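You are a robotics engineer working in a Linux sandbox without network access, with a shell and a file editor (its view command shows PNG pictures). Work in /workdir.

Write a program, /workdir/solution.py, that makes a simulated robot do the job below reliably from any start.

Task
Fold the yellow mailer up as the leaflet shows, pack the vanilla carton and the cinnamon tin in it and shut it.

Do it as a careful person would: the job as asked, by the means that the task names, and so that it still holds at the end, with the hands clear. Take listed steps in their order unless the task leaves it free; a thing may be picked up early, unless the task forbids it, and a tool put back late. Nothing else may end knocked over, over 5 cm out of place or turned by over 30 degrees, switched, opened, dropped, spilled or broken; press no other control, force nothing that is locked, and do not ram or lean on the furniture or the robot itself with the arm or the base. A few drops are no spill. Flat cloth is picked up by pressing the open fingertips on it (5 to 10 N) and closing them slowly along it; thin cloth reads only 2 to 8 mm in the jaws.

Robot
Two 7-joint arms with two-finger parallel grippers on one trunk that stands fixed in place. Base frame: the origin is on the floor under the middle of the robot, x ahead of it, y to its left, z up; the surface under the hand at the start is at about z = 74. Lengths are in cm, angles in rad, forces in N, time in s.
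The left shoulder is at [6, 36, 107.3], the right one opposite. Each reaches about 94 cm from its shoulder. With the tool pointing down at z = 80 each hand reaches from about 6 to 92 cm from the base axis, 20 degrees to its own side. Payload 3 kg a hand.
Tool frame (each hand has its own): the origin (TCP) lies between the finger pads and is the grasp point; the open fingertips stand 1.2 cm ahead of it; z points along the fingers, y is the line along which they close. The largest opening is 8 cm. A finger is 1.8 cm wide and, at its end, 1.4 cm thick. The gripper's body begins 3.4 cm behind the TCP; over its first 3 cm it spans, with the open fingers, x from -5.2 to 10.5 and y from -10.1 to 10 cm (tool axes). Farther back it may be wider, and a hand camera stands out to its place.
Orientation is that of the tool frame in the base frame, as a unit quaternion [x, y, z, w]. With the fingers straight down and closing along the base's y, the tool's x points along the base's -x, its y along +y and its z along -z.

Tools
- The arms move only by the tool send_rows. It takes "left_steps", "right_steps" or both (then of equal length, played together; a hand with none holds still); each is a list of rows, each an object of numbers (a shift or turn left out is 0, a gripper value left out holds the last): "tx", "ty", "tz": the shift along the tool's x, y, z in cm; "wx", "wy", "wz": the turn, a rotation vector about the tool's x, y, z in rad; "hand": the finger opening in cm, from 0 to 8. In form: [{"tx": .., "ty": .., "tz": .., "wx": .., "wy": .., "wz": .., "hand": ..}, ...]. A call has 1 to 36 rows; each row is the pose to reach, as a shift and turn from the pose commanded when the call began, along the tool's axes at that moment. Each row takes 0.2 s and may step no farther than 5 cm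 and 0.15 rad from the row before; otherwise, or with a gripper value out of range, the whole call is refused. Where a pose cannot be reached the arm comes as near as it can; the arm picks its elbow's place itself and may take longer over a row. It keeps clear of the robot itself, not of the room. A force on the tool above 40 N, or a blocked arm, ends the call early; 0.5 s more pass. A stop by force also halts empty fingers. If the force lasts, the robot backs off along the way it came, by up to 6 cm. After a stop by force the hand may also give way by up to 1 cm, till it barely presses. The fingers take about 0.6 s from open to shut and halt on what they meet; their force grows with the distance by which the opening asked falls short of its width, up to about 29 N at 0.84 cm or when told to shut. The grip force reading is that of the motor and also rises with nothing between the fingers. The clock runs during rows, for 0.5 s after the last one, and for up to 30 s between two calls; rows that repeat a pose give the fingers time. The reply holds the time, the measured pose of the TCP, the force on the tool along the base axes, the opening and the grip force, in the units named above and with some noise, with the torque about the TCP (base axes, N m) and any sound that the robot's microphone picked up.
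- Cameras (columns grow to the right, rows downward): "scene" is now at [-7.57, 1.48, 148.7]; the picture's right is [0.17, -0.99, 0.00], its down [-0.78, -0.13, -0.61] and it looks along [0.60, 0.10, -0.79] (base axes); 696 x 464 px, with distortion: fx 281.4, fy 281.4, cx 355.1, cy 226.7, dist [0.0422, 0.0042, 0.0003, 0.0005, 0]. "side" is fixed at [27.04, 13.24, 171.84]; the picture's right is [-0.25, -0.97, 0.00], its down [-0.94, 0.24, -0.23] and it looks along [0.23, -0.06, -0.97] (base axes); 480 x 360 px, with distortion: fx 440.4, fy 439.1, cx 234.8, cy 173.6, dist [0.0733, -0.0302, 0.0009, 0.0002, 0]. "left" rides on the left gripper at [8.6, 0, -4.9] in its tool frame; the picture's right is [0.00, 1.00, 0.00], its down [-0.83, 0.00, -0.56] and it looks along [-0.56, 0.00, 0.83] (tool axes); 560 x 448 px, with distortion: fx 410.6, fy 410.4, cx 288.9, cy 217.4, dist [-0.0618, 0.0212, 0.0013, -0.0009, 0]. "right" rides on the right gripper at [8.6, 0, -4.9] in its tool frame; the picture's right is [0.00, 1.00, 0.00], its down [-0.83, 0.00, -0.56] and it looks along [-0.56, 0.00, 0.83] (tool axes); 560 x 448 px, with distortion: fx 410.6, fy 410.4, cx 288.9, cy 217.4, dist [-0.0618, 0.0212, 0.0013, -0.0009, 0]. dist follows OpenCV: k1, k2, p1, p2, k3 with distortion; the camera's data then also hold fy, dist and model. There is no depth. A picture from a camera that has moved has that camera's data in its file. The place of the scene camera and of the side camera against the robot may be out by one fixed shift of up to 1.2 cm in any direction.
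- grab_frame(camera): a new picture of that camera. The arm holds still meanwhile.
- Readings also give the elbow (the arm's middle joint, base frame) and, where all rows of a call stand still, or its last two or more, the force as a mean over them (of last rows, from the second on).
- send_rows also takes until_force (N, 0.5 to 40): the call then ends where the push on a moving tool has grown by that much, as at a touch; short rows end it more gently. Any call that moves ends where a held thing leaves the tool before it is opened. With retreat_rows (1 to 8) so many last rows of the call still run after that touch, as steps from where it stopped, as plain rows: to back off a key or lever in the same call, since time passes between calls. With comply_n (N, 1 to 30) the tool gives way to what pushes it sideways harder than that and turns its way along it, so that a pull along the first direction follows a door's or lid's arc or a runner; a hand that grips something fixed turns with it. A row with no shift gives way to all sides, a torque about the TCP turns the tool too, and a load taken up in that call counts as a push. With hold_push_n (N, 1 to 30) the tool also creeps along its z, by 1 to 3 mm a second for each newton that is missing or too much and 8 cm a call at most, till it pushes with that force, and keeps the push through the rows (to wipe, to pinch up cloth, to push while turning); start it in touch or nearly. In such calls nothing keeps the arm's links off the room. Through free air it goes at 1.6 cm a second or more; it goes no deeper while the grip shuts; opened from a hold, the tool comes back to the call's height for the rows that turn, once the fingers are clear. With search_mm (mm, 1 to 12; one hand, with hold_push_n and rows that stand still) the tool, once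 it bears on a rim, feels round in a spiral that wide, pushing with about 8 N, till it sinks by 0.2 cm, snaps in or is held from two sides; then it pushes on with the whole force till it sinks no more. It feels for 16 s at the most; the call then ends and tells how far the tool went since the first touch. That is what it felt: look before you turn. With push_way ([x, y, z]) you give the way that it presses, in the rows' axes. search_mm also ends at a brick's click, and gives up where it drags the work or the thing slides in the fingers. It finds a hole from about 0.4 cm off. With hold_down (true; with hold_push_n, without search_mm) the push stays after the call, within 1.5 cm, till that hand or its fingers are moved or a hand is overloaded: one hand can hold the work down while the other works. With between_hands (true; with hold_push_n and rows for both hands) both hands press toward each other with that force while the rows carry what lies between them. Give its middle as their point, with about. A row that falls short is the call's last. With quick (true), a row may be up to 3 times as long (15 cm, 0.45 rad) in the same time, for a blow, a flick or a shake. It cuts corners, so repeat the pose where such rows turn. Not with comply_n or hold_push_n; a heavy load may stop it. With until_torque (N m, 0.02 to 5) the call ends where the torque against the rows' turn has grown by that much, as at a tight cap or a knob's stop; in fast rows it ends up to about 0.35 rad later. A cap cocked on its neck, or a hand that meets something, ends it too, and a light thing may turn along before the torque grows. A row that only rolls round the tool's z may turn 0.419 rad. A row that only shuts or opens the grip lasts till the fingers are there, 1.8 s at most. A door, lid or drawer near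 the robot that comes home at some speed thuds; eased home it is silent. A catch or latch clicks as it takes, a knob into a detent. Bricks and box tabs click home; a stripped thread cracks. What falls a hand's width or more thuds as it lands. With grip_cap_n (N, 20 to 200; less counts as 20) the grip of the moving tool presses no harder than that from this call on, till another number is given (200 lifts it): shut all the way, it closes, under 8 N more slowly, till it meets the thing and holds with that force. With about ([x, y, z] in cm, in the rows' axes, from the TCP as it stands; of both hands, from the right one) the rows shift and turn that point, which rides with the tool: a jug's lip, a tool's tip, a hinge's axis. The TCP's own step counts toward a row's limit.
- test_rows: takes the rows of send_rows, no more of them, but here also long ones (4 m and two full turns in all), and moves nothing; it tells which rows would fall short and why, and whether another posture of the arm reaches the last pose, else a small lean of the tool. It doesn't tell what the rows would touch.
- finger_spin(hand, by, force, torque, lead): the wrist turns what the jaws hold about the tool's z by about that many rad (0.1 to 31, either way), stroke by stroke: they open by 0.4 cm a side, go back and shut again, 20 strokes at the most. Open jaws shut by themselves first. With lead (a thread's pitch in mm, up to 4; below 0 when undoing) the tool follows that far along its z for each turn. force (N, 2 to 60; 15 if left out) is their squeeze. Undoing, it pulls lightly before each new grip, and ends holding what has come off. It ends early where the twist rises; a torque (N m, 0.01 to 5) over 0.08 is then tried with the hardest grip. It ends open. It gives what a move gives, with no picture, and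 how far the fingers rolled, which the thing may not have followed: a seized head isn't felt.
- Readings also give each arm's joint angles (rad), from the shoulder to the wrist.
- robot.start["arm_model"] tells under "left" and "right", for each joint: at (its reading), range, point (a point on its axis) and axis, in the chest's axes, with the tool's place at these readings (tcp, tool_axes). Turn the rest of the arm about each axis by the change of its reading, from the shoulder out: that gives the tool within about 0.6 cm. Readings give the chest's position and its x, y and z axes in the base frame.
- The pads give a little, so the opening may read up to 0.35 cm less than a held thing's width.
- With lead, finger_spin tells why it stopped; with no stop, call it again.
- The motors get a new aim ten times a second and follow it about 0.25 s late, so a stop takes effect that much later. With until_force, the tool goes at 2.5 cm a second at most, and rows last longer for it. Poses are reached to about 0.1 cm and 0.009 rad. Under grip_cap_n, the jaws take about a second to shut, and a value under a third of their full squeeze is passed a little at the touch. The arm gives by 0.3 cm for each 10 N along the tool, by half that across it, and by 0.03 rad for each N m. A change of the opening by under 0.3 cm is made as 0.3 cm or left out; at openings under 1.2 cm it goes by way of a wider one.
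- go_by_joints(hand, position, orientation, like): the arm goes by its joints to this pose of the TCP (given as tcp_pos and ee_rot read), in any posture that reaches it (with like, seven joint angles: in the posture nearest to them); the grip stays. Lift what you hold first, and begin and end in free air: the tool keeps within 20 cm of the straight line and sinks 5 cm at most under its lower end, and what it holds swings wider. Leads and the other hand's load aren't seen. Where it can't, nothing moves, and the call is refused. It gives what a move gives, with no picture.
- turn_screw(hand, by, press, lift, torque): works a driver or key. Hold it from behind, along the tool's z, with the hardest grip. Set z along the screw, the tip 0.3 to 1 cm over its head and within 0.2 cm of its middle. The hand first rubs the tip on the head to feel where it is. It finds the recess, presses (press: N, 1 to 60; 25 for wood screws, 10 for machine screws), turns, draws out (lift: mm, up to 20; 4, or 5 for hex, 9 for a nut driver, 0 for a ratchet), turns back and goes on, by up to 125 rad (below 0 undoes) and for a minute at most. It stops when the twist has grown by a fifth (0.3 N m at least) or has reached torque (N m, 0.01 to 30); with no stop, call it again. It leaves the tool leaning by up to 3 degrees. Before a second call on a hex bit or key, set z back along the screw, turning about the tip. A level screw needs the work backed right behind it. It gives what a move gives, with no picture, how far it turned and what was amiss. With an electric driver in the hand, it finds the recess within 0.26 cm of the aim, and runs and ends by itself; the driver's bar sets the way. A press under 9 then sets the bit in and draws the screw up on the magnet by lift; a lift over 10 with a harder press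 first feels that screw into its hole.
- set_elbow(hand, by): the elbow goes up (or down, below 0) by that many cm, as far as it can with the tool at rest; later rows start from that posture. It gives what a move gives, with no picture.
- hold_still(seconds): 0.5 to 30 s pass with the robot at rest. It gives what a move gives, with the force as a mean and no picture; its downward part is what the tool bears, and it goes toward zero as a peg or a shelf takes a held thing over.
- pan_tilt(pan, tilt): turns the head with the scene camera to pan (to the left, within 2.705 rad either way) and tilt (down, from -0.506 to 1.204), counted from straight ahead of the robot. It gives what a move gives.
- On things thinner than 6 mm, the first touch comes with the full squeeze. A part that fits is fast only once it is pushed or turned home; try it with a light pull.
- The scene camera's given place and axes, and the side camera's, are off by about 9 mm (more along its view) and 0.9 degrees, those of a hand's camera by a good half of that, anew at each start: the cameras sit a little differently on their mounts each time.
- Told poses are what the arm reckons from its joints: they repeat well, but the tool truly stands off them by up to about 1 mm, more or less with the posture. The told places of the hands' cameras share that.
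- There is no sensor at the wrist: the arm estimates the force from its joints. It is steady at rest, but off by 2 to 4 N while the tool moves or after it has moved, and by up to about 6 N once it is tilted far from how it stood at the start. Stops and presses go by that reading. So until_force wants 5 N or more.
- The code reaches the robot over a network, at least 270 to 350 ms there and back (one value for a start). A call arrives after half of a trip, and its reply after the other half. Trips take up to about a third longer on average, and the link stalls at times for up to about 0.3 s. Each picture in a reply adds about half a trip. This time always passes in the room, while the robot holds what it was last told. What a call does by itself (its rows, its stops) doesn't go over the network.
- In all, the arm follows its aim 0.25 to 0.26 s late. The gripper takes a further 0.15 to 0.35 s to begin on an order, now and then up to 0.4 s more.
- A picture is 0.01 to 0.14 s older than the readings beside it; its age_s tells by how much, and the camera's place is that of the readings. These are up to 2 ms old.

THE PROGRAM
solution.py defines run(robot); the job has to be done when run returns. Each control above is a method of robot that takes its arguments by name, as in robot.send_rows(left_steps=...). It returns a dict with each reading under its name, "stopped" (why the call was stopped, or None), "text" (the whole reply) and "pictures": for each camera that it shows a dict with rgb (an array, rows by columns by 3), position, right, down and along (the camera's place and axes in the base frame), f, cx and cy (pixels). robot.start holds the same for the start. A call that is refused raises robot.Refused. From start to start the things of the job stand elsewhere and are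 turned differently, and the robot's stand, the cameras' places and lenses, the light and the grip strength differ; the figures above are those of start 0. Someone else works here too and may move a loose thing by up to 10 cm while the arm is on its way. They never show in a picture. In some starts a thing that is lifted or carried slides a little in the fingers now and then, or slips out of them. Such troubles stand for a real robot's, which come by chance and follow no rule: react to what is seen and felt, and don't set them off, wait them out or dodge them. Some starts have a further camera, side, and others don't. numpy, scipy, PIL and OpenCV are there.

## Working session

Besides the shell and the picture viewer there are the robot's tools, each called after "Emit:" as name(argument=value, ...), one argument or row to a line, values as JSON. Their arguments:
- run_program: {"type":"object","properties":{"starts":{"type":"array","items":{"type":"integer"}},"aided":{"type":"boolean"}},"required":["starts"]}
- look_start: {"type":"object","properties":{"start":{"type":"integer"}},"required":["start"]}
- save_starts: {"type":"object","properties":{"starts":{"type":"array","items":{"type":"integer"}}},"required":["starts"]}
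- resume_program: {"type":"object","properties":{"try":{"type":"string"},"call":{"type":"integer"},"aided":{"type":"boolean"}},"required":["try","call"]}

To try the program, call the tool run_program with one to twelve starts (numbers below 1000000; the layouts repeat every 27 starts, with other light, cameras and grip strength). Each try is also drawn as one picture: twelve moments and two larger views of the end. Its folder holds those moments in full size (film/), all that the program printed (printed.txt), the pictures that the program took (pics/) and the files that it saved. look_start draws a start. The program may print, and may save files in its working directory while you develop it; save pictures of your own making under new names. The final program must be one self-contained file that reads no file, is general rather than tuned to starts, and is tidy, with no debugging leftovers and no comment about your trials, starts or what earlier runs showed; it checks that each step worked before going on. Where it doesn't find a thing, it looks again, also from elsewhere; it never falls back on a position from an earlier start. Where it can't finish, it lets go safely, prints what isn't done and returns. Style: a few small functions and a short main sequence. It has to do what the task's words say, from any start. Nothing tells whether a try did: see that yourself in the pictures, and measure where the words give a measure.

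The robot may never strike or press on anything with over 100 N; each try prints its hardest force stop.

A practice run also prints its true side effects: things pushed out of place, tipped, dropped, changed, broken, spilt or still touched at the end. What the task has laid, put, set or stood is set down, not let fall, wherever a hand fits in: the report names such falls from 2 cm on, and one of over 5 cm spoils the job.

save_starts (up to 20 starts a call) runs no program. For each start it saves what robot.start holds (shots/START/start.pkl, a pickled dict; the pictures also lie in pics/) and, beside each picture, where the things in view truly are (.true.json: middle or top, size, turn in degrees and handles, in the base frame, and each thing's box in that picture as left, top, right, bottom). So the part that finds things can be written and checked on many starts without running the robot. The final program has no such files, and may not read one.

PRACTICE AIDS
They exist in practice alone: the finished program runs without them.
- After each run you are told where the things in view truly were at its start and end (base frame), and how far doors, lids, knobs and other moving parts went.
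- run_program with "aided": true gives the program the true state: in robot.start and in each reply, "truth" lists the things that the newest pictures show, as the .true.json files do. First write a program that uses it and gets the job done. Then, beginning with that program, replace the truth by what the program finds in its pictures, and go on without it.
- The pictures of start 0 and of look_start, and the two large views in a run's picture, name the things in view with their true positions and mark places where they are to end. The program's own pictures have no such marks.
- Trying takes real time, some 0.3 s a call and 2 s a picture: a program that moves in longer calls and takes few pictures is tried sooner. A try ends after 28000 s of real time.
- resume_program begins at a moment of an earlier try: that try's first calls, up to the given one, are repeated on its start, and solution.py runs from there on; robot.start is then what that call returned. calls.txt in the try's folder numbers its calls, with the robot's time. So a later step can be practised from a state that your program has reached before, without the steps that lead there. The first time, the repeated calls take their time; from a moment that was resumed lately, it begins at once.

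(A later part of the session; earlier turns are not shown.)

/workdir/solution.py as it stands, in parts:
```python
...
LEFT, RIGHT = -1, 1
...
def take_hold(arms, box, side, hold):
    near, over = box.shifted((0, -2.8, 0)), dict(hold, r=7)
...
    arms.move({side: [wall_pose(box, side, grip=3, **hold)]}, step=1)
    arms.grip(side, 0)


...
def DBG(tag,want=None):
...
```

View /workdir/runs/051_start49/film.png

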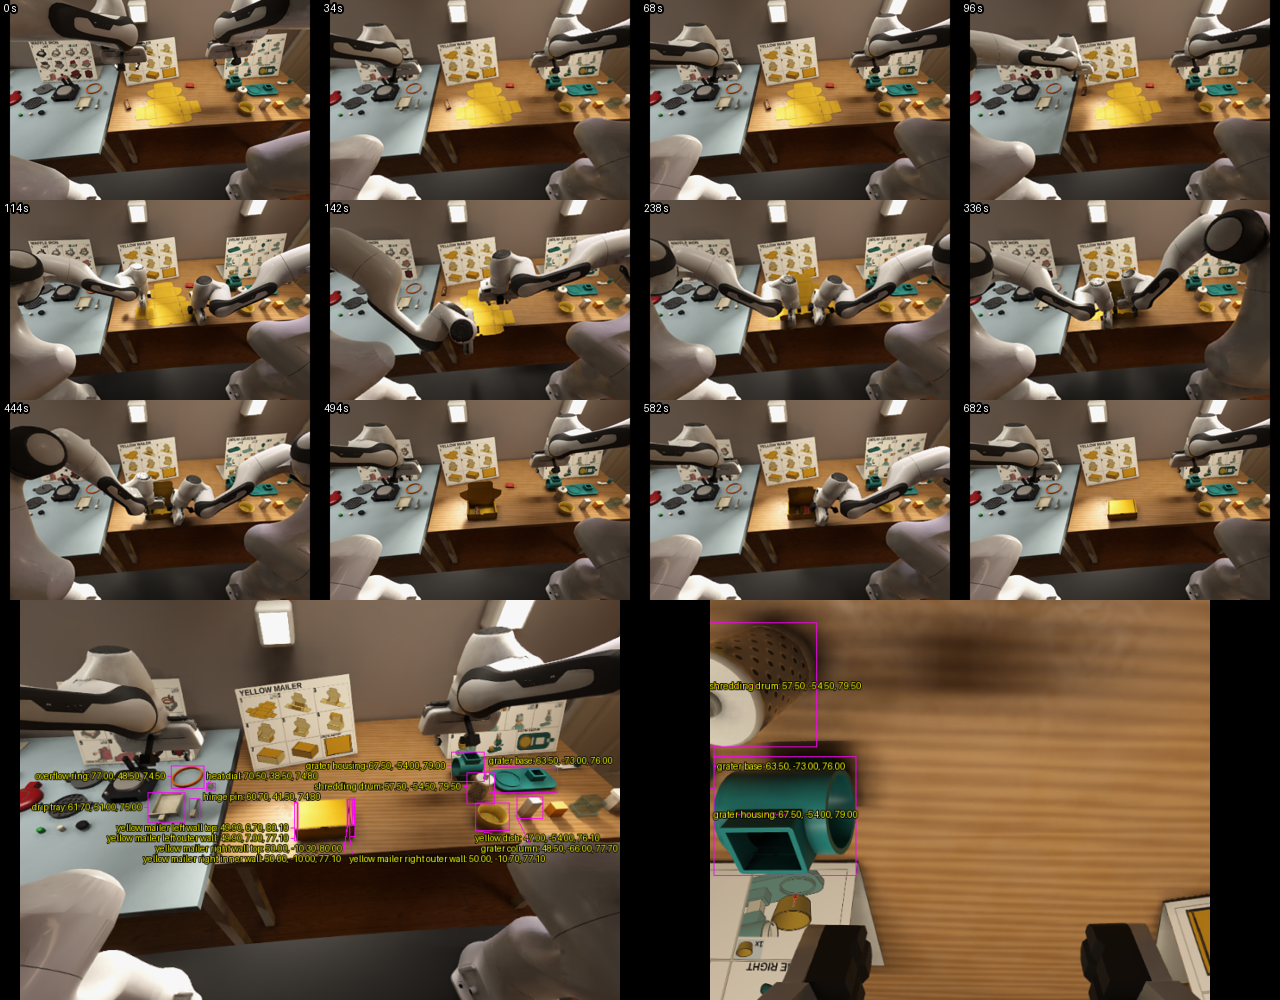

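```bash
cd /workdir
cp solution.py dev/good_051.py; ls -la --time-style=full-iso runs/051_start*/ | grep -E "calls|log|table|film.png"; ls runs/051_start49/film; grep -n -B3 -A3 "^[0-9]* 123.9\|^[0-9]* 738.7" runs/051_start33/calls.txt | cut -c1-200
```

```text
-rw-r--r--  1 agent agent    8225 1970-01-01 00:00:00.000000000 +0000 calls.txt
-rw-r--r--  1 agent agent 1533625 1970-01-01 00:00:00.000000000 +0000 film.png
-rw-r--r--  1 agent agent    5899 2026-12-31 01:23:00.089209421 +0000 log.txt
-rw-r--r--  1 agent agent    9574 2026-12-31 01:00:10.149233046 +0000 table.pkl
-rw-r--r--  1 agent agent    6956 1970-01-01 00:00:00.000000000 +0000 calls.txt
-rw-r--r--  1 agent agent 1482284 1970-01-01 00:00:00.000000000 +0000 film.png
-rw-r--r--  1 agent agent    4632 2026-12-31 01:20:18.057202587 +0000 log.txt
-rw-r--r--  1 agent agent    9574 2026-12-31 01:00:10.374220457 +0000 table.pkl
00_0s.png
01_34s.png
02_68s.png
03_96s.png
04_114s.png
05_142s.png
06_238s.png
07_336s.png
08_444s.png
09_494s.png
10_582s.png
11_682s.png
60-60 113.4 s grab_frame
61-61 117.1 s send_rows
62-62 121.7 s send_rows
63:63 123.9 s send_rows
64-64 124.2 s grab_frame
65-65 132.1 s send_rows
66-66 133.5 s send_rows
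--
331-331 729.0 s go_by_joints
332-332 736.0 s send_rows
333-333 737.4 s send_rows
334:334 738.7 s send_rows
335-335 743.6 s send_rows
336-336 747.9 s send_rows
337-337 756.0 s send_rows
```

```bash
cd /workdir; ls runs/051_start33/pics | grep scene.png | tr '\n' ' '; ls runs/051_start49/pics | grep scene.png | tr '\n' ' '; grep -c . runs/051_start49/calls.txt; python3 - <<'E'
import cv2,numpy as np,glob
ims=[]
for s in (33,49):
    f=sorted(glob.glob(f'/workdir/runs/051_start{s}/pics/*_scene.png'))[-2:]+sorted(glob.glob(f'/workdir/runs/051_start{s}/film/*.png'))[-1:]
    ims.append(np.hstack([cv2.resize(cv2.resize(cv2.imread(p),(696,464))[130:290,260:470],None,fx=2,fy=2,interpolation=cv2.INTER_CUBIC) for p in f]))
cv2.imwrite('/workdir/v/a.png',np.vstack(ims))
E
```

```text
000_scene.png 005_scene.png 037_scene.png 043_scene.png 051_scene.png 053_scene.png 071_scene.png 072_scene.png 073_scene.png 079_scene.png 092_scene.png 093_scene.png 094_scene.png 100_scene.png 112_scene.png 113_scene.png 114_scene.png 120_scene.png 131_scene.png 132_scene.png 133_scene.png 135_scene.png 149_scene.png 150_scene.png 151_scene.png 316_scene.png 332_scene.png 000_scene.png 005_scene.png 037_scene.png 043_scene.png 049_scene.png 051_scene.png 066_scene.png 067_scene.png 068_scene.png 075_scene.png 087_scene.png 088_scene.png 089_scene.png 257_scene.png 273_scene.png 316
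```

View /workdir/v/a.png

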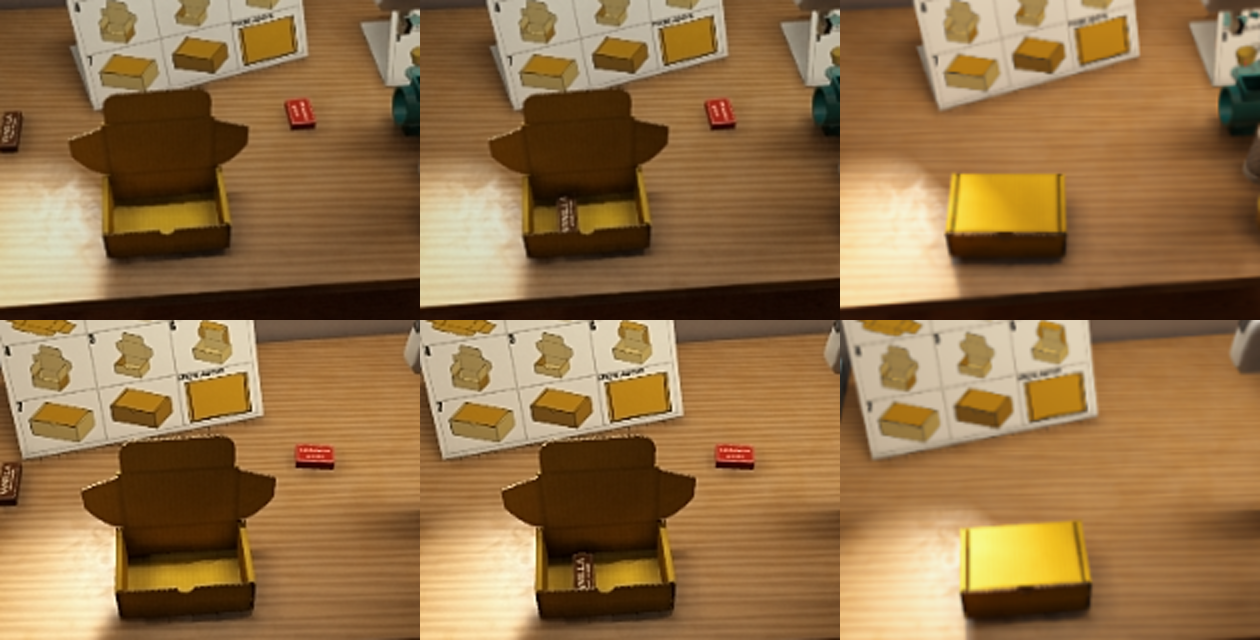

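```bash
cd /workdir; wc -l dev/base.py dev/see.py dev/fold.py dev/prep.py dev/main.py dev/dbg.py; cat dev/mk.sh; cat dev/base.py
```

```text
  177 dev/base.py
  239 dev/see.py
  240 dev/fold.py
  250 dev/prep.py
   88 dev/main.py
   32 dev/dbg.py
 1026 total
cd /workdir; for f in base see fold prep main dbg; do cat dev/$f.py; printf '\n\n'; done > solution.py; [ -n "$1" ] && cat $1 >> solution.py; python3 -m py_compile solution.py
import re
from collections import namedtuple
from itertools import product, takewhile

import cv2
import numpy as np
from scipy.ndimage import minimum_filter1d
from scipy.optimize import least_squares
from scipy.spatial.transform import Rotation as Rot

LEFT, RIGHT = -1, 1
NAME = {LEFT: "left", RIGHT: "right"}
TIP = 1.2
REST_POSTURE = [-1.42, 0.7, 1.48, 2.15, -0.8, 1.08, 0.47]
EDGE_POSTURE = [-0.9, 1.05, 1.85, 2.4, -1.05, 1.28, 0.05]


def sin(degrees):
    return np.sin(np.radians(degrees))


def cos(degrees):
    return np.cos(np.radians(degrees))


def unit(v):
    return np.asarray(v, float) / np.linalg.norm(v)


def turn(axis, degrees):
    return Rot.from_rotvec(unit(axis) * np.radians(degrees)).as_matrix()


def sweep(a, b, step=5.0):
    """Evenly spaced values after a, up to and including b."""
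    return np.linspace(a, b, int(np.ceil(abs(b - a) / step)) + 1)[1:]


def wrap(degrees):
    return (degrees + 180) % 360 - 180


class GiveUp(Exception):
    """The job cannot go on."""


def require(condition, what):
    if not condition:
        raise GiveUp(what)


class Frame:
    """A place and a set of axes in the base frame."""

    def __init__(self, origin, axes):
        self.origin, self.axes = np.asarray(origin, float), axes

    @classmethod
    def flat(cls, x, y, z, yaw):
        return cls((x, y, z), turn((0, 0, 1), yaw))

    @property
    def yaw(self):
        return np.degrees(np.arctan2(self.axes[1, 0], self.axes[0, 0]))

    def out(self, points):
        return np.asarray(points, float) @ self.axes.T + self.origin

    def into(self, points):
        return (np.asarray(points, float) - self.origin) @ self.axes

    def near(self, other, distance, degrees):
        return np.linalg.norm(self.origin - other.origin) < distance and abs(wrap(self.yaw - other.yaw)) < degrees

    def shifted(self, shift):
        return Frame(self.out(shift), self.axes)

    def turned(self, point, axis, degrees):
        spin = turn(axis, degrees)
        return Frame(self.out(point - spin @ point), self.axes @ spin)

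    def pose(self, side, tip, along=(0, 0, -1), camera=(1, 0, 0), grip=None):
        """Tool pose from the fingertips' place, the fingers' way and the camera's side, mirrored for LEFT."""
        mirror = np.array([side, 1, 1])
        z = unit(mirror * along)
        x = unit(mirror * camera - z * (z @ (mirror * camera)))
        return self.out(mirror * tip - TIP * z), self.axes @ np.stack([x, np.cross(z, x), z], 1), grip


def rest_pose(side, camera=(0, -1, 0)):
    return Frame.flat(0, 0, 0, -90).pose(side, (40, 60, 96), camera=camera)


class Arms:
    """Moves the hands through lists of poses and keeps track of what they were last told."""

    def __init__(self, robot):
        self.robot, self.reply, self.clicks = robot, robot.start, 0
        self.level = {side: np.zeros(3) for side in NAME}
        self.aim = {side: self.pose(side) for side in NAME}

    def read(self, side, what):
        return np.array(self.reply[f"{NAME[side]}_{what}"], float)

    def pose(self, side):
        return self.read(side, "tcp_pos") - self.level[side], Rot.from_quat(self.read(side, "ee_rot")).as_matrix()

    def _dense(self, side, poses, step):
        (p0, r0), rows = self.aim[side], []
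        for p, r, grip in poses:
            spin = Rot.from_matrix(r0.T @ r).as_rotvec()
            n = int(max(1, np.ceil(max(np.linalg.norm(p - p0) / step, np.linalg.norm(spin) / 0.14) - 1e-6)))
            rows += [(p0 + (p - p0) * i / n, r0 @ Rot.from_rotvec(spin * i / n).as_matrix(), grip)
                     for i in range(1, n + 1)]
            p0, r0 = p, r
        return rows

    def _row(self, side, p, r, grip):
        p0, r0 = self.aim[side]
        values = [*(r0.T @ (p - p0)), *Rot.from_matrix(r0.T @ r).as_rotvec()]
        row = dict(zip(("tx", "ty", "tz", "wx", "wy", "wz"), map(float, values)))
        return row if grip is None else dict(row, hand=float(grip))

    def move(self, ways, step=3.0, **options):
        """Plays the poses of one or both hands; returns why it was stopped, or None."""
        ways = {side: self._dense(side, poses, step) for side, poses in ways.items()}
        count, first = max(map(len, ways.values())), 0
        ways = {side: rows + rows[-1:] * (count - len(rows)) for side, rows in ways.items()}
        while first < count:
            part = {side: rows[first:first + 36] for side, rows in ways.items()}
            steps = {NAME[side] + "_steps": [self._row(side, *row) for row in rows] for side, rows in part.items()}
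            self.reply = self.robot.send_rows(**steps, **options)
            trouble = self.reply["stopped"] or ("out of reach" if "out of reach" in self.reply["text"] else None)
            if trouble: print('  !', self.reply['t'], [l[:130] for l in self.reply['text'].split('\n') if 'stopped' in l or 'reach' in l])  # DEV
            [print('  ~', self.reply['t'], l[:150]) for l in self.reply['text'].split('\n') if re.search('click|sound|thud|crack|heard', l)]  # DEV
            self.clicks += self.reply["text"].count("click")
            if trouble:
                idle = {side: [(*self.aim[side], None)] for side in NAME if side not in ways}
                self.aim = {side: self.pose(side) for side in NAME}
                if "left the tool" not in self.reply["text"]:
                    return trouble
                done = first + int(re.search(r"in row (\d+)", self.reply["text"])[1])
                return self.move({side: rows[max(first, done - 2):] for side, rows in ways.items()} | idle, 4.9, **options)
            self.aim.update({side: rows[-1][:2] for side, rows in part.items()})
            first += 36
        return None

    def shift(self, side, by, step=3.0, **options):
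        p, r = self.aim[side]
        return self.move({side: [(p + by, r, None)]}, step, **options)

    def grip(self, side, opening, **options):
        self.move({side: [(*self.aim[side], opening)] * 3}, **options)
        return float(self.read(side, "gripper_width"))

    def touch(self, side, height):
        """Presses the fingertips lightly on a surface of known height below them, to learn the arm's error in z."""
        p, r = self.aim[side]
        self.move({side: [(np.r_[p[:2], height + TIP + 0.3], r, 0)]}, step=4)
        self.shift(side, (0, 0, -0.52), step=0.06)
        error = self.pose(side)[0][2] - TIP - height
        print('touch', side, round(error, 2))  # DEV
        if abs(error) < 0.16:
            self.level[side] += (0, 0, error)
            self.aim[side] = self.aim[side][0] - (0, 0, error), r
        self.move({side: [(p, r, None)]}, step=4)

    def swing(self, side, pose, posture):
        """Goes through free air to a pose, with the arm as near to this posture as it can be."""
        self.reply = self.robot.go_by_joints(hand=NAME[side], position=(pose[0] + self.level[side]).tolist(), like=posture,
                                             orientation=Rot.from_matrix(pose[1]).as_quat().tolist())
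        self.aim[side] = pose[:2]

    def rest(self, *sides):
        self.move({side: [rest_pose(side)] for side in sides}, step=4.5)
        for side in sides:
            self.swing(side, rest_pose(side), REST_POSTURE)
```

```bash
cd /workdir; cat dev/fold.py; cat dev/main.py; cat dev/dbg.py
```

```text
HALF_DEPTH, HALF_WIDTH, HEIGHT, MID = 5.4, 8.83, 5.9, 0.14
EAR_X, WING_X, LID_LENGTH = 8.49, 7.69, 10.46
FINGER, GRIP_HEIGHT = 1.4, 0.75
HOLD_X, HOLD_R, HOLD_LEAN = 6.0, 3.3, 20.0


def wall_pose(box, side, angle=90.0, floor=0.0, r=HOLD_R, grip=None, x=HOLD_X, lean=0):
    """Pinch of the front wall, standing at `angle` to the table while the floor is raised about its back crease."""
    out = np.array([0, -cos(angle), sin(angle)])
    crease = np.array([x, HALF_DEPTH - 2 * HALF_DEPTH * cos(floor), MID + 2 * HALF_DEPTH * sin(floor)])
    return box.pose(side, crease + r * out, -cos(lean) * out - (sin(lean), 0, 0), (1, 0, 0), grip)


def pin_pose(box, y, z):
    return box.pose(RIGHT, (10.2, y, z), camera=(0, 1, 0), grip=8)


def pin(arms, box, y):
    """The right hand's open fingertips hold the blank down."""
    arms.move({RIGHT: [pin_pose(box, y, 9), pin_pose(box, y, 0.7)]})
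    arms.move({RIGHT: [pin_pose(box, y, -0.1)]}, step=0.12)


def take_front_wall(arms, box):
    """The lower finger lifts the front wall, which overhangs the table, until the jaws can shut on it."""
    pitch = 60
    along, across = np.array([0, cos(pitch), -sin(pitch)]), np.array([0, sin(pitch), cos(pitch)])

    def lifting(angle, depth, gap, opening):
        rim = np.array([HOLD_X, -HALF_DEPTH - HEIGHT * cos(angle), MID + HEIGHT * sin(angle)])
        return box.pose(LEFT, rim + depth * along + (opening / 2 - gap) * across, along, (1, 0, 0), opening)
    arms.swing(LEFT, wall_pose(box.shifted((0, 0, 20)), LEFT), EDGE_POSTURE)
    arms.move({RIGHT: [rest_pose(RIGHT, (1, 0, 0)), pin_pose(box, -2, 16)], LEFT: [lifting(0, -10, 0.7, 8)]})
    pin(arms, box, -2); DBG('pinned')
    arms.move({LEFT: [lifting(0, 0, 0.7, 8), lifting(0, 2.8, 0.5, 8)]}, step=1.5); DBG('under')
    arms.move({LEFT: [lifting(a, 2.3, np.interp(a, (0, 40), (-0.1, 0.1)), np.interp(a, (0, pitch), (8, 2))) for a in sweep(0, pitch, 4)]}); DBG('near')
    arms.move({LEFT: [lifting(pitch, HEIGHT - HOLD_R, 0.1, 2), wall_pose(box, LEFT, pitch, grip=0)]})
    arms.grip(LEFT, 0); DBG('shut')
    arms.move({RIGHT: [pin_pose(box, -2, 9)]})
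    pin(arms, box, 24)
    arms.move({LEFT: [wall_pose(box, LEFT, a) for a in sweep(pitch, 90)]}); DBG('up', box)


def roll_back_wall(arms, box, place, most=152):
    def way(floors):
        return [wall_pose(box, LEFT, np.interp(f, (0, 60, 110, 150), (90, 100, 112, 128)), f) for f in floors]
    arms.move({LEFT: way(sweep(0, 100))}); DBG('100')
    arms.move({LEFT: way(sweep(100, most))}); DBG('most')
    arms.move({LEFT: way(sweep(most, 90))}); DBG('90')
    arms.move({RIGHT: [pin_pose(box, 24, 6), box.pose(RIGHT, (33, 22, 20), camera=(1, 1, 0)), rest_pose(RIGHT, (1, -1, 0))]})
    arms.rest(RIGHT)
    arms.move({LEFT: [wall_pose(box.shifted((0, 0, 2)), LEFT, 100, 90), wall_pose(place.shifted((0, 0, 3)), LEFT, 45, 55)]}); DBG('air')
    arms.move({LEFT: [wall_pose(place, LEFT, np.interp(f, (0, 45), (80, 45)), f) for f in sweep(50, 0)] +
                     [wall_pose(place, LEFT, a) for a in sweep(80, 90)]}); DBG('down', place)


def fold_ear(arms, box, side, back):
    """Sweeps an ear round its crease with a finger from the side, until it lies almost flat on its wall."""
    pitch, way = 19, -1 if back else 1
    opening = 0 if back else 6

    def finger(u, v, z=4.0):
        middle = v + 1.4 if back else v - opening / 2
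        return box.pose(side, (EAR_X + u, way * (middle - HALF_DEPTH), z), (-cos(pitch), 0, -sin(pitch)), (0, 0, 1), opening)
    behind, end = (-5.6, -0.6) if back else (-3.0, 1.1)
    arms.move({side: [finger(9, behind, 9), finger(7, behind), finger(3.2, behind)]}); DBG('ear0')
    arms.move({side: [finger(3.0, -2), finger(1.5, 1.3 if back else 2)]}, step=1); DBG('ear1')
    arms.move({side: [finger(-3.0, 1.3 if back else 2), finger(-3.2, end)]}, step=1); DBG('ear2')
    arms.move({side: [finger(-3.0, 1.5), finger(2, 1.5), finger(7, 1.5)]}, step=1); DBG('ear3')


def side_pose(box, side, y=-8.0, z=14.0, grip=6):
    return box.pose(side, (24, y, z), (-cos(25), 0, -sin(25)), (0, 0, 1), grip)


def hand_over(arms, box, side, hold):
    """The hand of this side takes the front wall, and the other lets go."""
    over = dict(hold, r=9)
    arms.move({side: [wall_pose(box.shifted((10 * side, -3, 8)), side, grip=3, **over),
                      wall_pose(box, side, **over), wall_pose(box, side, **hold)]}, step=2)
    arms.grip(side, 0); DBG('both')
    arms.grip(-side, 3)
    p, r = arms.aim[-side]
    arms.move({-side: [(p + (0, 0, 6), r, None), (p + box.axes @ (-10 * side, -3, 14), r, None)]})
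    arms.rest(-side); DBG('handed', box)


def tip_outer_wall(arms, box, side, hold, most=55):
    """Rolls the box onto this side's outer wall and back, which leaves that wall raised."""
    crease = np.array([side * HALF_WIDTH, 0, MID])
    way = lambda angles: [wall_pose(box.turned(crease, (0, side, 0), a), -side, **hold) for a in angles]
    arms.move({-side: way(sweep(0, most))}); DBG('tipped')
    arms.move({-side: way(sweep(most, 0))}); DBG('back', box)


def raise_outer_wall(arms, box, side):
    """Closed fingers go under the tipped side wall and push it up, which leaves it standing at a slant."""
    def finger(r, angle, pitch=35):
        tip = (HALF_WIDTH + r * cos(angle), -1, 0.5 + r * sin(angle))
        return box.pose(side, tip, (-cos(pitch), 0, -sin(pitch)), (0, 0, 1), 0)
    way = [finger(np.interp(a, (5, 40, 65, 85), (11, 9.5, 8, 5)), a, np.interp(a, (65, 85), (35, 20))) for a in sweep(0, 85)]
    arms.move({side: [side_pose(box, side, -1, grip=0), finger(16, 12), finger(14.5, 4)]}, step=2)
    arms.move({side: way}); DBG('raised')
    arms.move({side: [finger(9, 35, 20), finger(16, 25), side_pose(box, side, -1, 16, 0)]}); DBG('slant')


def roll_inner_wall(arms, box, side):
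    """One finger keeps the outer wall upright while the other rolls the inner wall over and down to its slots."""
    def clamp(x, z, tilt, opening, y=-0.6):
        middle = (x - opening / 2 * cos(tilt), y, z + opening / 2 * sin(tilt))
        return box.pose(side, middle, (-sin(tilt), 0, -cos(tilt)), (0, -1, 0), opening)
    arms.move({side: [clamp(28, 14, 50, 0), clamp(24, 6, 50, 0), clamp(19, 5.5, 50, 0)]}); DBG('behind')
    arms.move({side: [clamp(14.5, 5.0, 52, 6), clamp(9.2, 5.0, 52, 6)]}, step=1); DBG('45')
    arms.move({side: [clamp(9.1, 4.8, t, np.interp(t, (20, 52), (4.5, 6))) for t in sweep(52, 20)]}); DBG('90')
    arms.move({side: [clamp(9.1, 2.6, 0, 4.3)]}, step=1); DBG('135')
    arms.move({side: [clamp(9.35, 2.9, -10, 4.3)] + [clamp(9.35, 2.7, -10, w) for w in sweep(4.3, 1.35, 0.3)] +
                     [clamp(9.35, 2.7, -10, 1.35)] * 3}); DBG('170')
    arms.move({side: [clamp(9.2, 2.6, -6, 0.95), clamp(9.1, 2.5, -3, 0.95)] + [clamp(9, 2.4, 0, 0.95)] * 5}); DBG('180')
    arms.grip(side, 1.5); DBG('loose')
    arms.move({side: [clamp(9, 1.0, 0, 1.5)] * 2}, step=0.15); DBG('pressed')
    arms.grip(side, 3)
    arms.move({side: [clamp(10, 9, 0, 3), clamp(20, 16, 0, 3)]})
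    arms.rest(side); DBG('out', box)


def fold_ears(arms, box, side, front=True, back=True, angle=90):
    arms.move({side: [side_pose(box, side)]})
    if front:
        fold_ear(arms, box.shifted((0, -4 * cos(angle), 0)), side, False)
    if back:
        fold_ear(arms, box, side, True)
    arms.move({side: [side_pose(box, side, 0)]})
    arms.rest(side)


def trap_back_wall(arms, box, side, hold, angle=93.3, slack=0.3):
    """This side's hand pushes the back wall upright, and the holder's body comes down on the far back ear."""
    finger = lambda x, y, z=4.7: box.pose(side, (x, y + 5.4, z), (-cos(19), 0, -sin(19)), (0, 0, 1), 8)
    arms.move({side: [side_pose(box, side, 8, grip=8), finger(18, 10, 9), finger(12, 10), finger(7.3, 10)]}); DBG('behind')
    arms.move({side: [finger(7.3, HALF_DEPTH + MID + slack)]}, step=0.7); DBG('pushed')
    arms.move({-side: [wall_pose(box.shifted((0, 0, np.interp(a, (90, angle), (0, -0.4)))), -side, **dict(hold, angle=a))
                       for a in sweep(hold["angle"], angle, 1)]}); DBG('trapped')
    arms.move({side: [finger(7.3, 8), finger(14, 8), finger(20, 8, 10), side_pose(box, side, 0, 16)]}); DBG('left')


def crease_wing(arms, box, side):
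    """A finger sweeps the lid's wing round, and the jaws press it flat on the lid."""
    def finger(u, v, opening=7.0):
        return box.pose(side, (WING_X + u, HALF_DEPTH - v + opening / 2, 11.5), (-cos(10), 0, -sin(10)), (0, 0, 1), opening)
    arms.move({side: [side_pose(box, side, 8, 16), finger(8, -3.2), finger(3.6, -3.2)]}); DBG('wing0')
    arms.move({side: [finger(3.4, -2), finger(1.5, 2), finger(-3.0, 2.2), finger(-3.2, 2.0, 2.3)]}, step=1); DBG('wing2')
    arms.move({side: [finger(-3.2, w - 0.2, w) for w in sweep(2.3, 0.6, 0.3)] + [finger(-3.2, 0.1, 0)] * 4}); DBG('wing3')
    arms.move({side: [finger(-3.2, 2.2, 3.2)] * 3 + [finger(2, 2.2, 3.2), finger(8, 2.2, 3.2)]}, step=1); DBG('wing4')
    arms.rest(side)


def take_hold(arms, box, side, hold):
    near, over = box.shifted((0, -2.8, 0)), dict(hold, r=7)
    arms.move({side: [wall_pose(box.shifted(way), side, grip=8, **over) for way in ((18 * side, 0, 10), (8 * side, -5.6, 6), (0, -5.6, 1))] +
                     [wall_pose(near, side, **over), wall_pose(near, side, **hold)]}, step=2)
    arms.move({side: [wall_pose(box, side, grip=3, **hold)]}, step=1)
    arms.grip(side, 0)


def let_go(arms, box, side):
    arms.grip(side, 2); DBG('open')
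    p, r = arms.aim[side]
    arms.move({side: [(p + box.axes @ (0, -2.8, 0), r, 8)] * 3 + [(p + box.axes @ (0, -2.8, 0) - 4 * r[:, 2], r, 8)] * 2}, step=0.7); DBG('up')
    p, r = arms.aim[side]
    arms.move({side: [(p + box.axes @ way, r, None) for way in ((0, -2.8, 1), (8 * side, -2.8, 6), (18 * side, 3, 10))]})
    arms.rest(side)


def lid_point(lid, tuck=0.0, along=0.0, out=MID):
    """A point beyond the tuck's crease, with the lid leaning forward and the tuck folded by these angles."""
    way = lambda angle: np.array([0, -sin(angle), cos(angle)])
    return np.array([0, HALF_DEPTH, MID + HEIGHT]) + LID_LENGTH * way(lid) + along * way(lid + tuck) + out * way(lid + tuck - 90)


def astride(box, side, front, tilt, opening, x=0.0):
    """Jaws across the lid, given by the inner edge of the front fingertip."""
    middle = np.array(front) + (x, opening / 2 * cos(tilt), opening / 2 * sin(tilt))
    return box.pose(side, middle, (0, sin(tilt), -cos(tilt)), (1, 0, 0), opening)


def on_tuck(box, side, lid, tuck, r, tilt, opening, x=0.0):
    """The front fingertip lies against the outside of the tuck flap, r from its crease."""
    middle = lid_point(lid, tuck, r, MID + FINGER / 2 * abs(cos(lid + tuck - tilt)))
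    return astride(box, side, middle + FINGER / 2 * np.array([0, cos(tilt), sin(tilt)]), tilt, opening, x)


def crease_tuck(arms, box, side):
    """A finger sweeps the tuck flap forward while the lid leans on the other hand."""
    finger = lambda lid, tuck, r: on_tuck(box, side, lid, tuck, r, -25, 6, 3)
    over = astride(box, side, (0, 8, 28), -10, 4, 16)
    arms.move({side: [over, finger(-8, 0, 9), finger(-8, 0, 2.6)]}); DBG('tuck0')
    arms.move({side: [finger(a, 0, 2.6) for a in sweep(-8, 10, 3)] + [finger(10, t, 2.6 + t / 120) for t in sweep(0, 45, 7)]}); DBG('tuck1')
    arms.move({side: [finger(10, t, 2.6 + t / 120) for t in sweep(45, 95, 7)]}); DBG('tuck2')
    arms.move({side: [finger(t / 9, t, 3.3) for t in sweep(95, 20, 12)] + [finger(0, 0, 9), over]}); DBG('tuck3')
    arms.rest(side)


def press_pose(box, side, lift):
    """Both fingertips on top of a side wall, clear of the lid's way."""
    return box.pose(side, (8.1, -1, 7.12 + lift), (-cos(10), 0, -sin(10)), (0, 0, 1), 6)


def press(arms, box, side):
    arms.move({side: [side_pose(box, side, 0), press_pose(box.shifted((3 * side, 0, 0)), side, 1.5), press_pose(box, side, 0.4)]})
    arms.move({side: [press_pose(box, side, -0.7)]}, step=0.1); DBG('press')


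def insert_tuck(arms, box, side, folded=114.0):
    """One finger holds the tuck folded while the other brings the lid down, until the tuck is behind the front wall."""
    def finger(tuck, r=3.7):
        return on_tuck(box, side, np.interp(tuck, (40, folded), (0, 15)), tuck, r, -20, 4.2)

    def clamp(lid):
        front, back = lid_point(lid, folded, 3.5), lid_point(lid, 0, -np.interp(lid, (15, 55), (3.7, 5.0)))
        _, y, z = back - front
        return astride(box, side, front, np.degrees(np.arctan2(z, y)), np.hypot(y, z))
    arms.move({side: [astride(box, side, (0, 6, 28), -10, 4.5, 16), finger(10, 9), finger(20)]}); DBG('shut0')
    arms.move({side: [finger(t) for t in sweep(20, folded, 6)]}); DBG('shut1')
    arms.move({side: [clamp(a) for a in sweep(15, 40, 3)]}); DBG('shut2')
    arms.move({side: [clamp(a) for a in sweep(40, 56, 3)]}); DBG('shut3')
    arms.move({side: [clamp(a) for a in sweep(56, 67, 2)]}); DBG('shut4')
    arms.move({side: [lid_push(box, side, 67, w) for w in sweep(5.2, 7.5, 0.3)]}); DBG('shut5')


def lid_push(box, side, lid, opening=7.5):
    back = lid_point(lid, 0, -5.0)
    return astride(box, side, back - opening * np.array([0, cos(16), sin(16)]), 16, opening)


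def shut_lid(arms, box, side):
    press(arms, box, -side)
    insert_tuck(arms, box, side)
    arms.move({-side: [press_pose(box, -side, 1), side_pose(box, -side, 0)]}, step=1.5); DBG('off')
    arms.move({side: [lid_push(box, side, a) for a in sweep(67, 91, 2)]}); DBG('shut6')
    arms.shift(side, (0, 0, 8)); DBG('shut7')
def spot_in(box, item):
    return box.shifted((3.1 * item.side, 0.2, CARD))


def put_in(arms, box, item, frame):
    """Carries the held item over the side wall and sets it down on the floor of the box."""
    side, spot = item.side, spot_in(box, item)
    arms.move({side: [item_pose(frame, 8), item_pose(box.shifted((24 * side, -2, 0)), 8), item_pose(spot, 8)]})
    arms.move({side: [item_pose(spot, 3, tilt=-6 * side), item_pose(spot, 0.45, tilt=-6 * side)]}, step=0.7); DBG('lowered')
    width = arms.read(side, "gripper_width")
    arms.move({side: [item_pose(spot, 0.45, w, -6 * side) for w in sweep(width, width + 1, 0.4)] * 1}, grip_cap_n=200)
    arms.grip(side, width + 1)
    arms.move({side: [item_pose(spot, 3, tilt=-6 * side), item_pose(spot, 8), item_pose(box.shifted((20 * side, -6, 0)), 14)]})
    arms.rest(side); DBG('packed')


def pack(arms, eyes, table, box, item):
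    frame, lean, awkward = choose_grip(table, item, find_item(arms, eyes, table, item, box))
    require(pick(arms, item, frame), "no grip")
    put_in(arms, box, item, frame)


def carry(arms, side, hold, place):
    arms.move({side: [wall_pose(place, side, **hold)]}, step=1.5)


def work_place(table, room=0):
    """A place for the box at which the table is clear for this far to its right."""
    y = max(-2, table.right + room)
    return Frame.flat(min(max(table.front + 11, 50), depth(table, 20) - 24.5), y, TABLE_Z, min(y - 88, -85))


def fold_tray(arms, eyes, table):
    blank = bring_to_edge(arms, eyes, table)
    middle, box, last = (work_place(table, room) for room in (0, 43, 39))
    take_front_wall(arms, blank)
    roll_back_wall(arms, blank, box, 143)
    fold_ears(arms, box, RIGHT); DBG('ears', box)
    carry(arms, LEFT, {}, middle)
    tip_outer_wall(arms, middle, RIGHT, {})
    hold = dict(lean=20)
    hand_over(arms, middle, RIGHT, hold)
    arms.move({RIGHT: [wall_pose(middle, RIGHT, a, **hold) for a in sweep(90, 60)]})
    fold_ears(arms, middle, LEFT, front=False)
    arms.move({RIGHT: [wall_pose(middle, RIGHT, a, **hold) for a in sweep(60, 85)]}); DBG('ear', middle)
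    hold = dict(angle=85, x=7.4, r=1.4, lean=8)
    hand_over(arms, middle, LEFT, hold)
    carry(arms, LEFT, hold, box)
    trap_back_wall(arms, box, RIGHT, hold)
    raise_outer_wall(arms, box, RIGHT)
    roll_inner_wall(arms, box, RIGHT)
    arms.move({LEFT: [wall_pose(box, LEFT, **dict(hold, angle=90))]}, step=0.2)
    carry(arms, LEFT, dict(hold, angle=90), middle)
    hold = dict(lean=20, x=5.5)
    hand_over(arms, middle, RIGHT, hold)
    fold_ears(arms, middle, LEFT, back=False)
    tip_outer_wall(arms, middle, LEFT, hold)
    raise_outer_wall(arms, middle, LEFT)
    roll_inner_wall(arms, middle, LEFT)
    carry(arms, RIGHT, hold, last)
    let_go(arms, last, RIGHT); DBG('tray', last)
    return last


def shut(arms, eyes, box):
    take_hold(arms, box, RIGHT, dict(x=5.5, lean=20, r=3))
    crease_wing(arms, box, LEFT)
    crease_tuck(arms, box, LEFT)
    let_go(arms, box, RIGHT)
    take_hold(arms, box, LEFT, dict(x=4, lean=-5, r=3))
    crease_wing(arms, box, RIGHT)
    let_go(arms, box, LEFT); DBG('wings')
    shut_lid(arms, box, LEFT)
    arms.rest(LEFT, RIGHT); DBG('shut')


def run(robot):
    arms, eyes = Arms(robot), Eyes(robot)
    global ARMS, CAMS; ARMS = arms; CAMS = list(robot.start['pictures'])  # DEV
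    try:
        arms.rest(LEFT, RIGHT)
        table = survey(arms, eyes); SAVE('table', table)
        box = fold_tray(arms, eyes, table)
        for item in (CARTON, TIN):
            pack(arms, eyes, table, box, item)
        shut(arms, eyes, box)
    except GiveUp as reason:
        print("Not done:", reason)
import pickle
ARMS=None; LAST={}; LOG=open('log.txt','w'); NCALL=[0]
SKIP=set('under near 100 90 air ear0 ear1 ear3 behind slant wing0 wing2 shut0 open 45 caged tipped both left ear2 wing4 pinned'.split())
def print(*a):
    t=' '.join(map(str,a)); LOG.write(t+'\n'); LOG.flush()
    if t.startswith(('Not done','Done')): __import__('builtins').print(t)
def SAVE(name,x): pickle.dump(x.__dict__ if hasattr(x,'__dict__') else x,open(name+'.pkl','wb'))
def DBG(tag,want=None):
    q=ARMS.reply
    if tag in SKIP or 'truth' not in ARMS.robot.start: return
    r=ARMS.robot.grab_frame(camera='side' if 'side' in CAMS else 'scene'); T=r['truth']; T=T if isinstance(T,list) else T['things']
    m=[t for t in T if t['name']=='yellow mailer']; a={''.join(w[0] for w in t['name'].split()[2:]):t['now'] for t in T if 'now' in t and 'mailer' in t['name']}
    a={k:v for k,v in sorted(a.items()) if abs(v-LAST.get(k,0))>(0.6 if k in ('bw','fw','rwt','lwt') and v>65 else 3)}; LAST.update(a); ch=' '.join(f'{k}={v if k in ("bw","fw") else round(v)}' for k,v in a.items())
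    f=lambda h:'%s %s'%(','.join('%d'%round(v) for v in q[h+'_contact_force']),q[h+'_gripper_width'])
    if m and want is not None: p='err %.2f %.2f yaw %.1f'%(*want.into(m[0]['centre'])[:2],wrap(m[0]['yaw']-want.yaw))
    else: p='%.1f %.1f %.1f y%.0f t%.0f'%(*m[0]['centre'],m[0]['yaw'],m[0]['tilt']) if m else ''
    print('%.0f'%q['t'],tag,p,ch,'L',f('left'),'R',f('right'))
def SHOT(name,cam):
    r=ARMS.robot.grab_frame(camera=cam); p=r['pictures'][cam]; p['truth']=r.get('truth'); pickle.dump(p,open(name+'.pkl','wb'))
def ANG(tag,*keys):
    a={}
    for cam in CAMS_ORDER():
        T=ARMS.robot.grab_frame(camera=cam)['truth']; T=T if isinstance(T,list) else T['things']
        a.update({''.join(w[0] for w in t['name'].split()[2:]):t['now'] for t in T if 'now' in t and 'mailer' in t['name']})
        if all(k in a for k in keys): break
    f=lambda h:'%s %s'%(','.join('%d'%round(v) for v in ARMS.read(h,'contact_force')),ARMS.read(h,'gripper_width'))
    print(tag,*[f'{k}={a.get(k)}' for k in keys],'L',f(LEFT),'R',f(RIGHT))
def CAMS_ORDER(): return [c for c in ('side','scene') if c in CAMS or c=='scene']
def BEGIN(robot,side=True):
    global ARMS,CAMS; ARMS=Arms(robot); CAMS=['side']*side; robot.start.setdefault('truth',[]); return ARMS,Eyes(robot)
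def TABLE(run):
    t=Table.__new__(Table); t.__dict__.update(pickle.load(open(f'/workdir/runs/{run}/table.pkl','rb'))); return t
```

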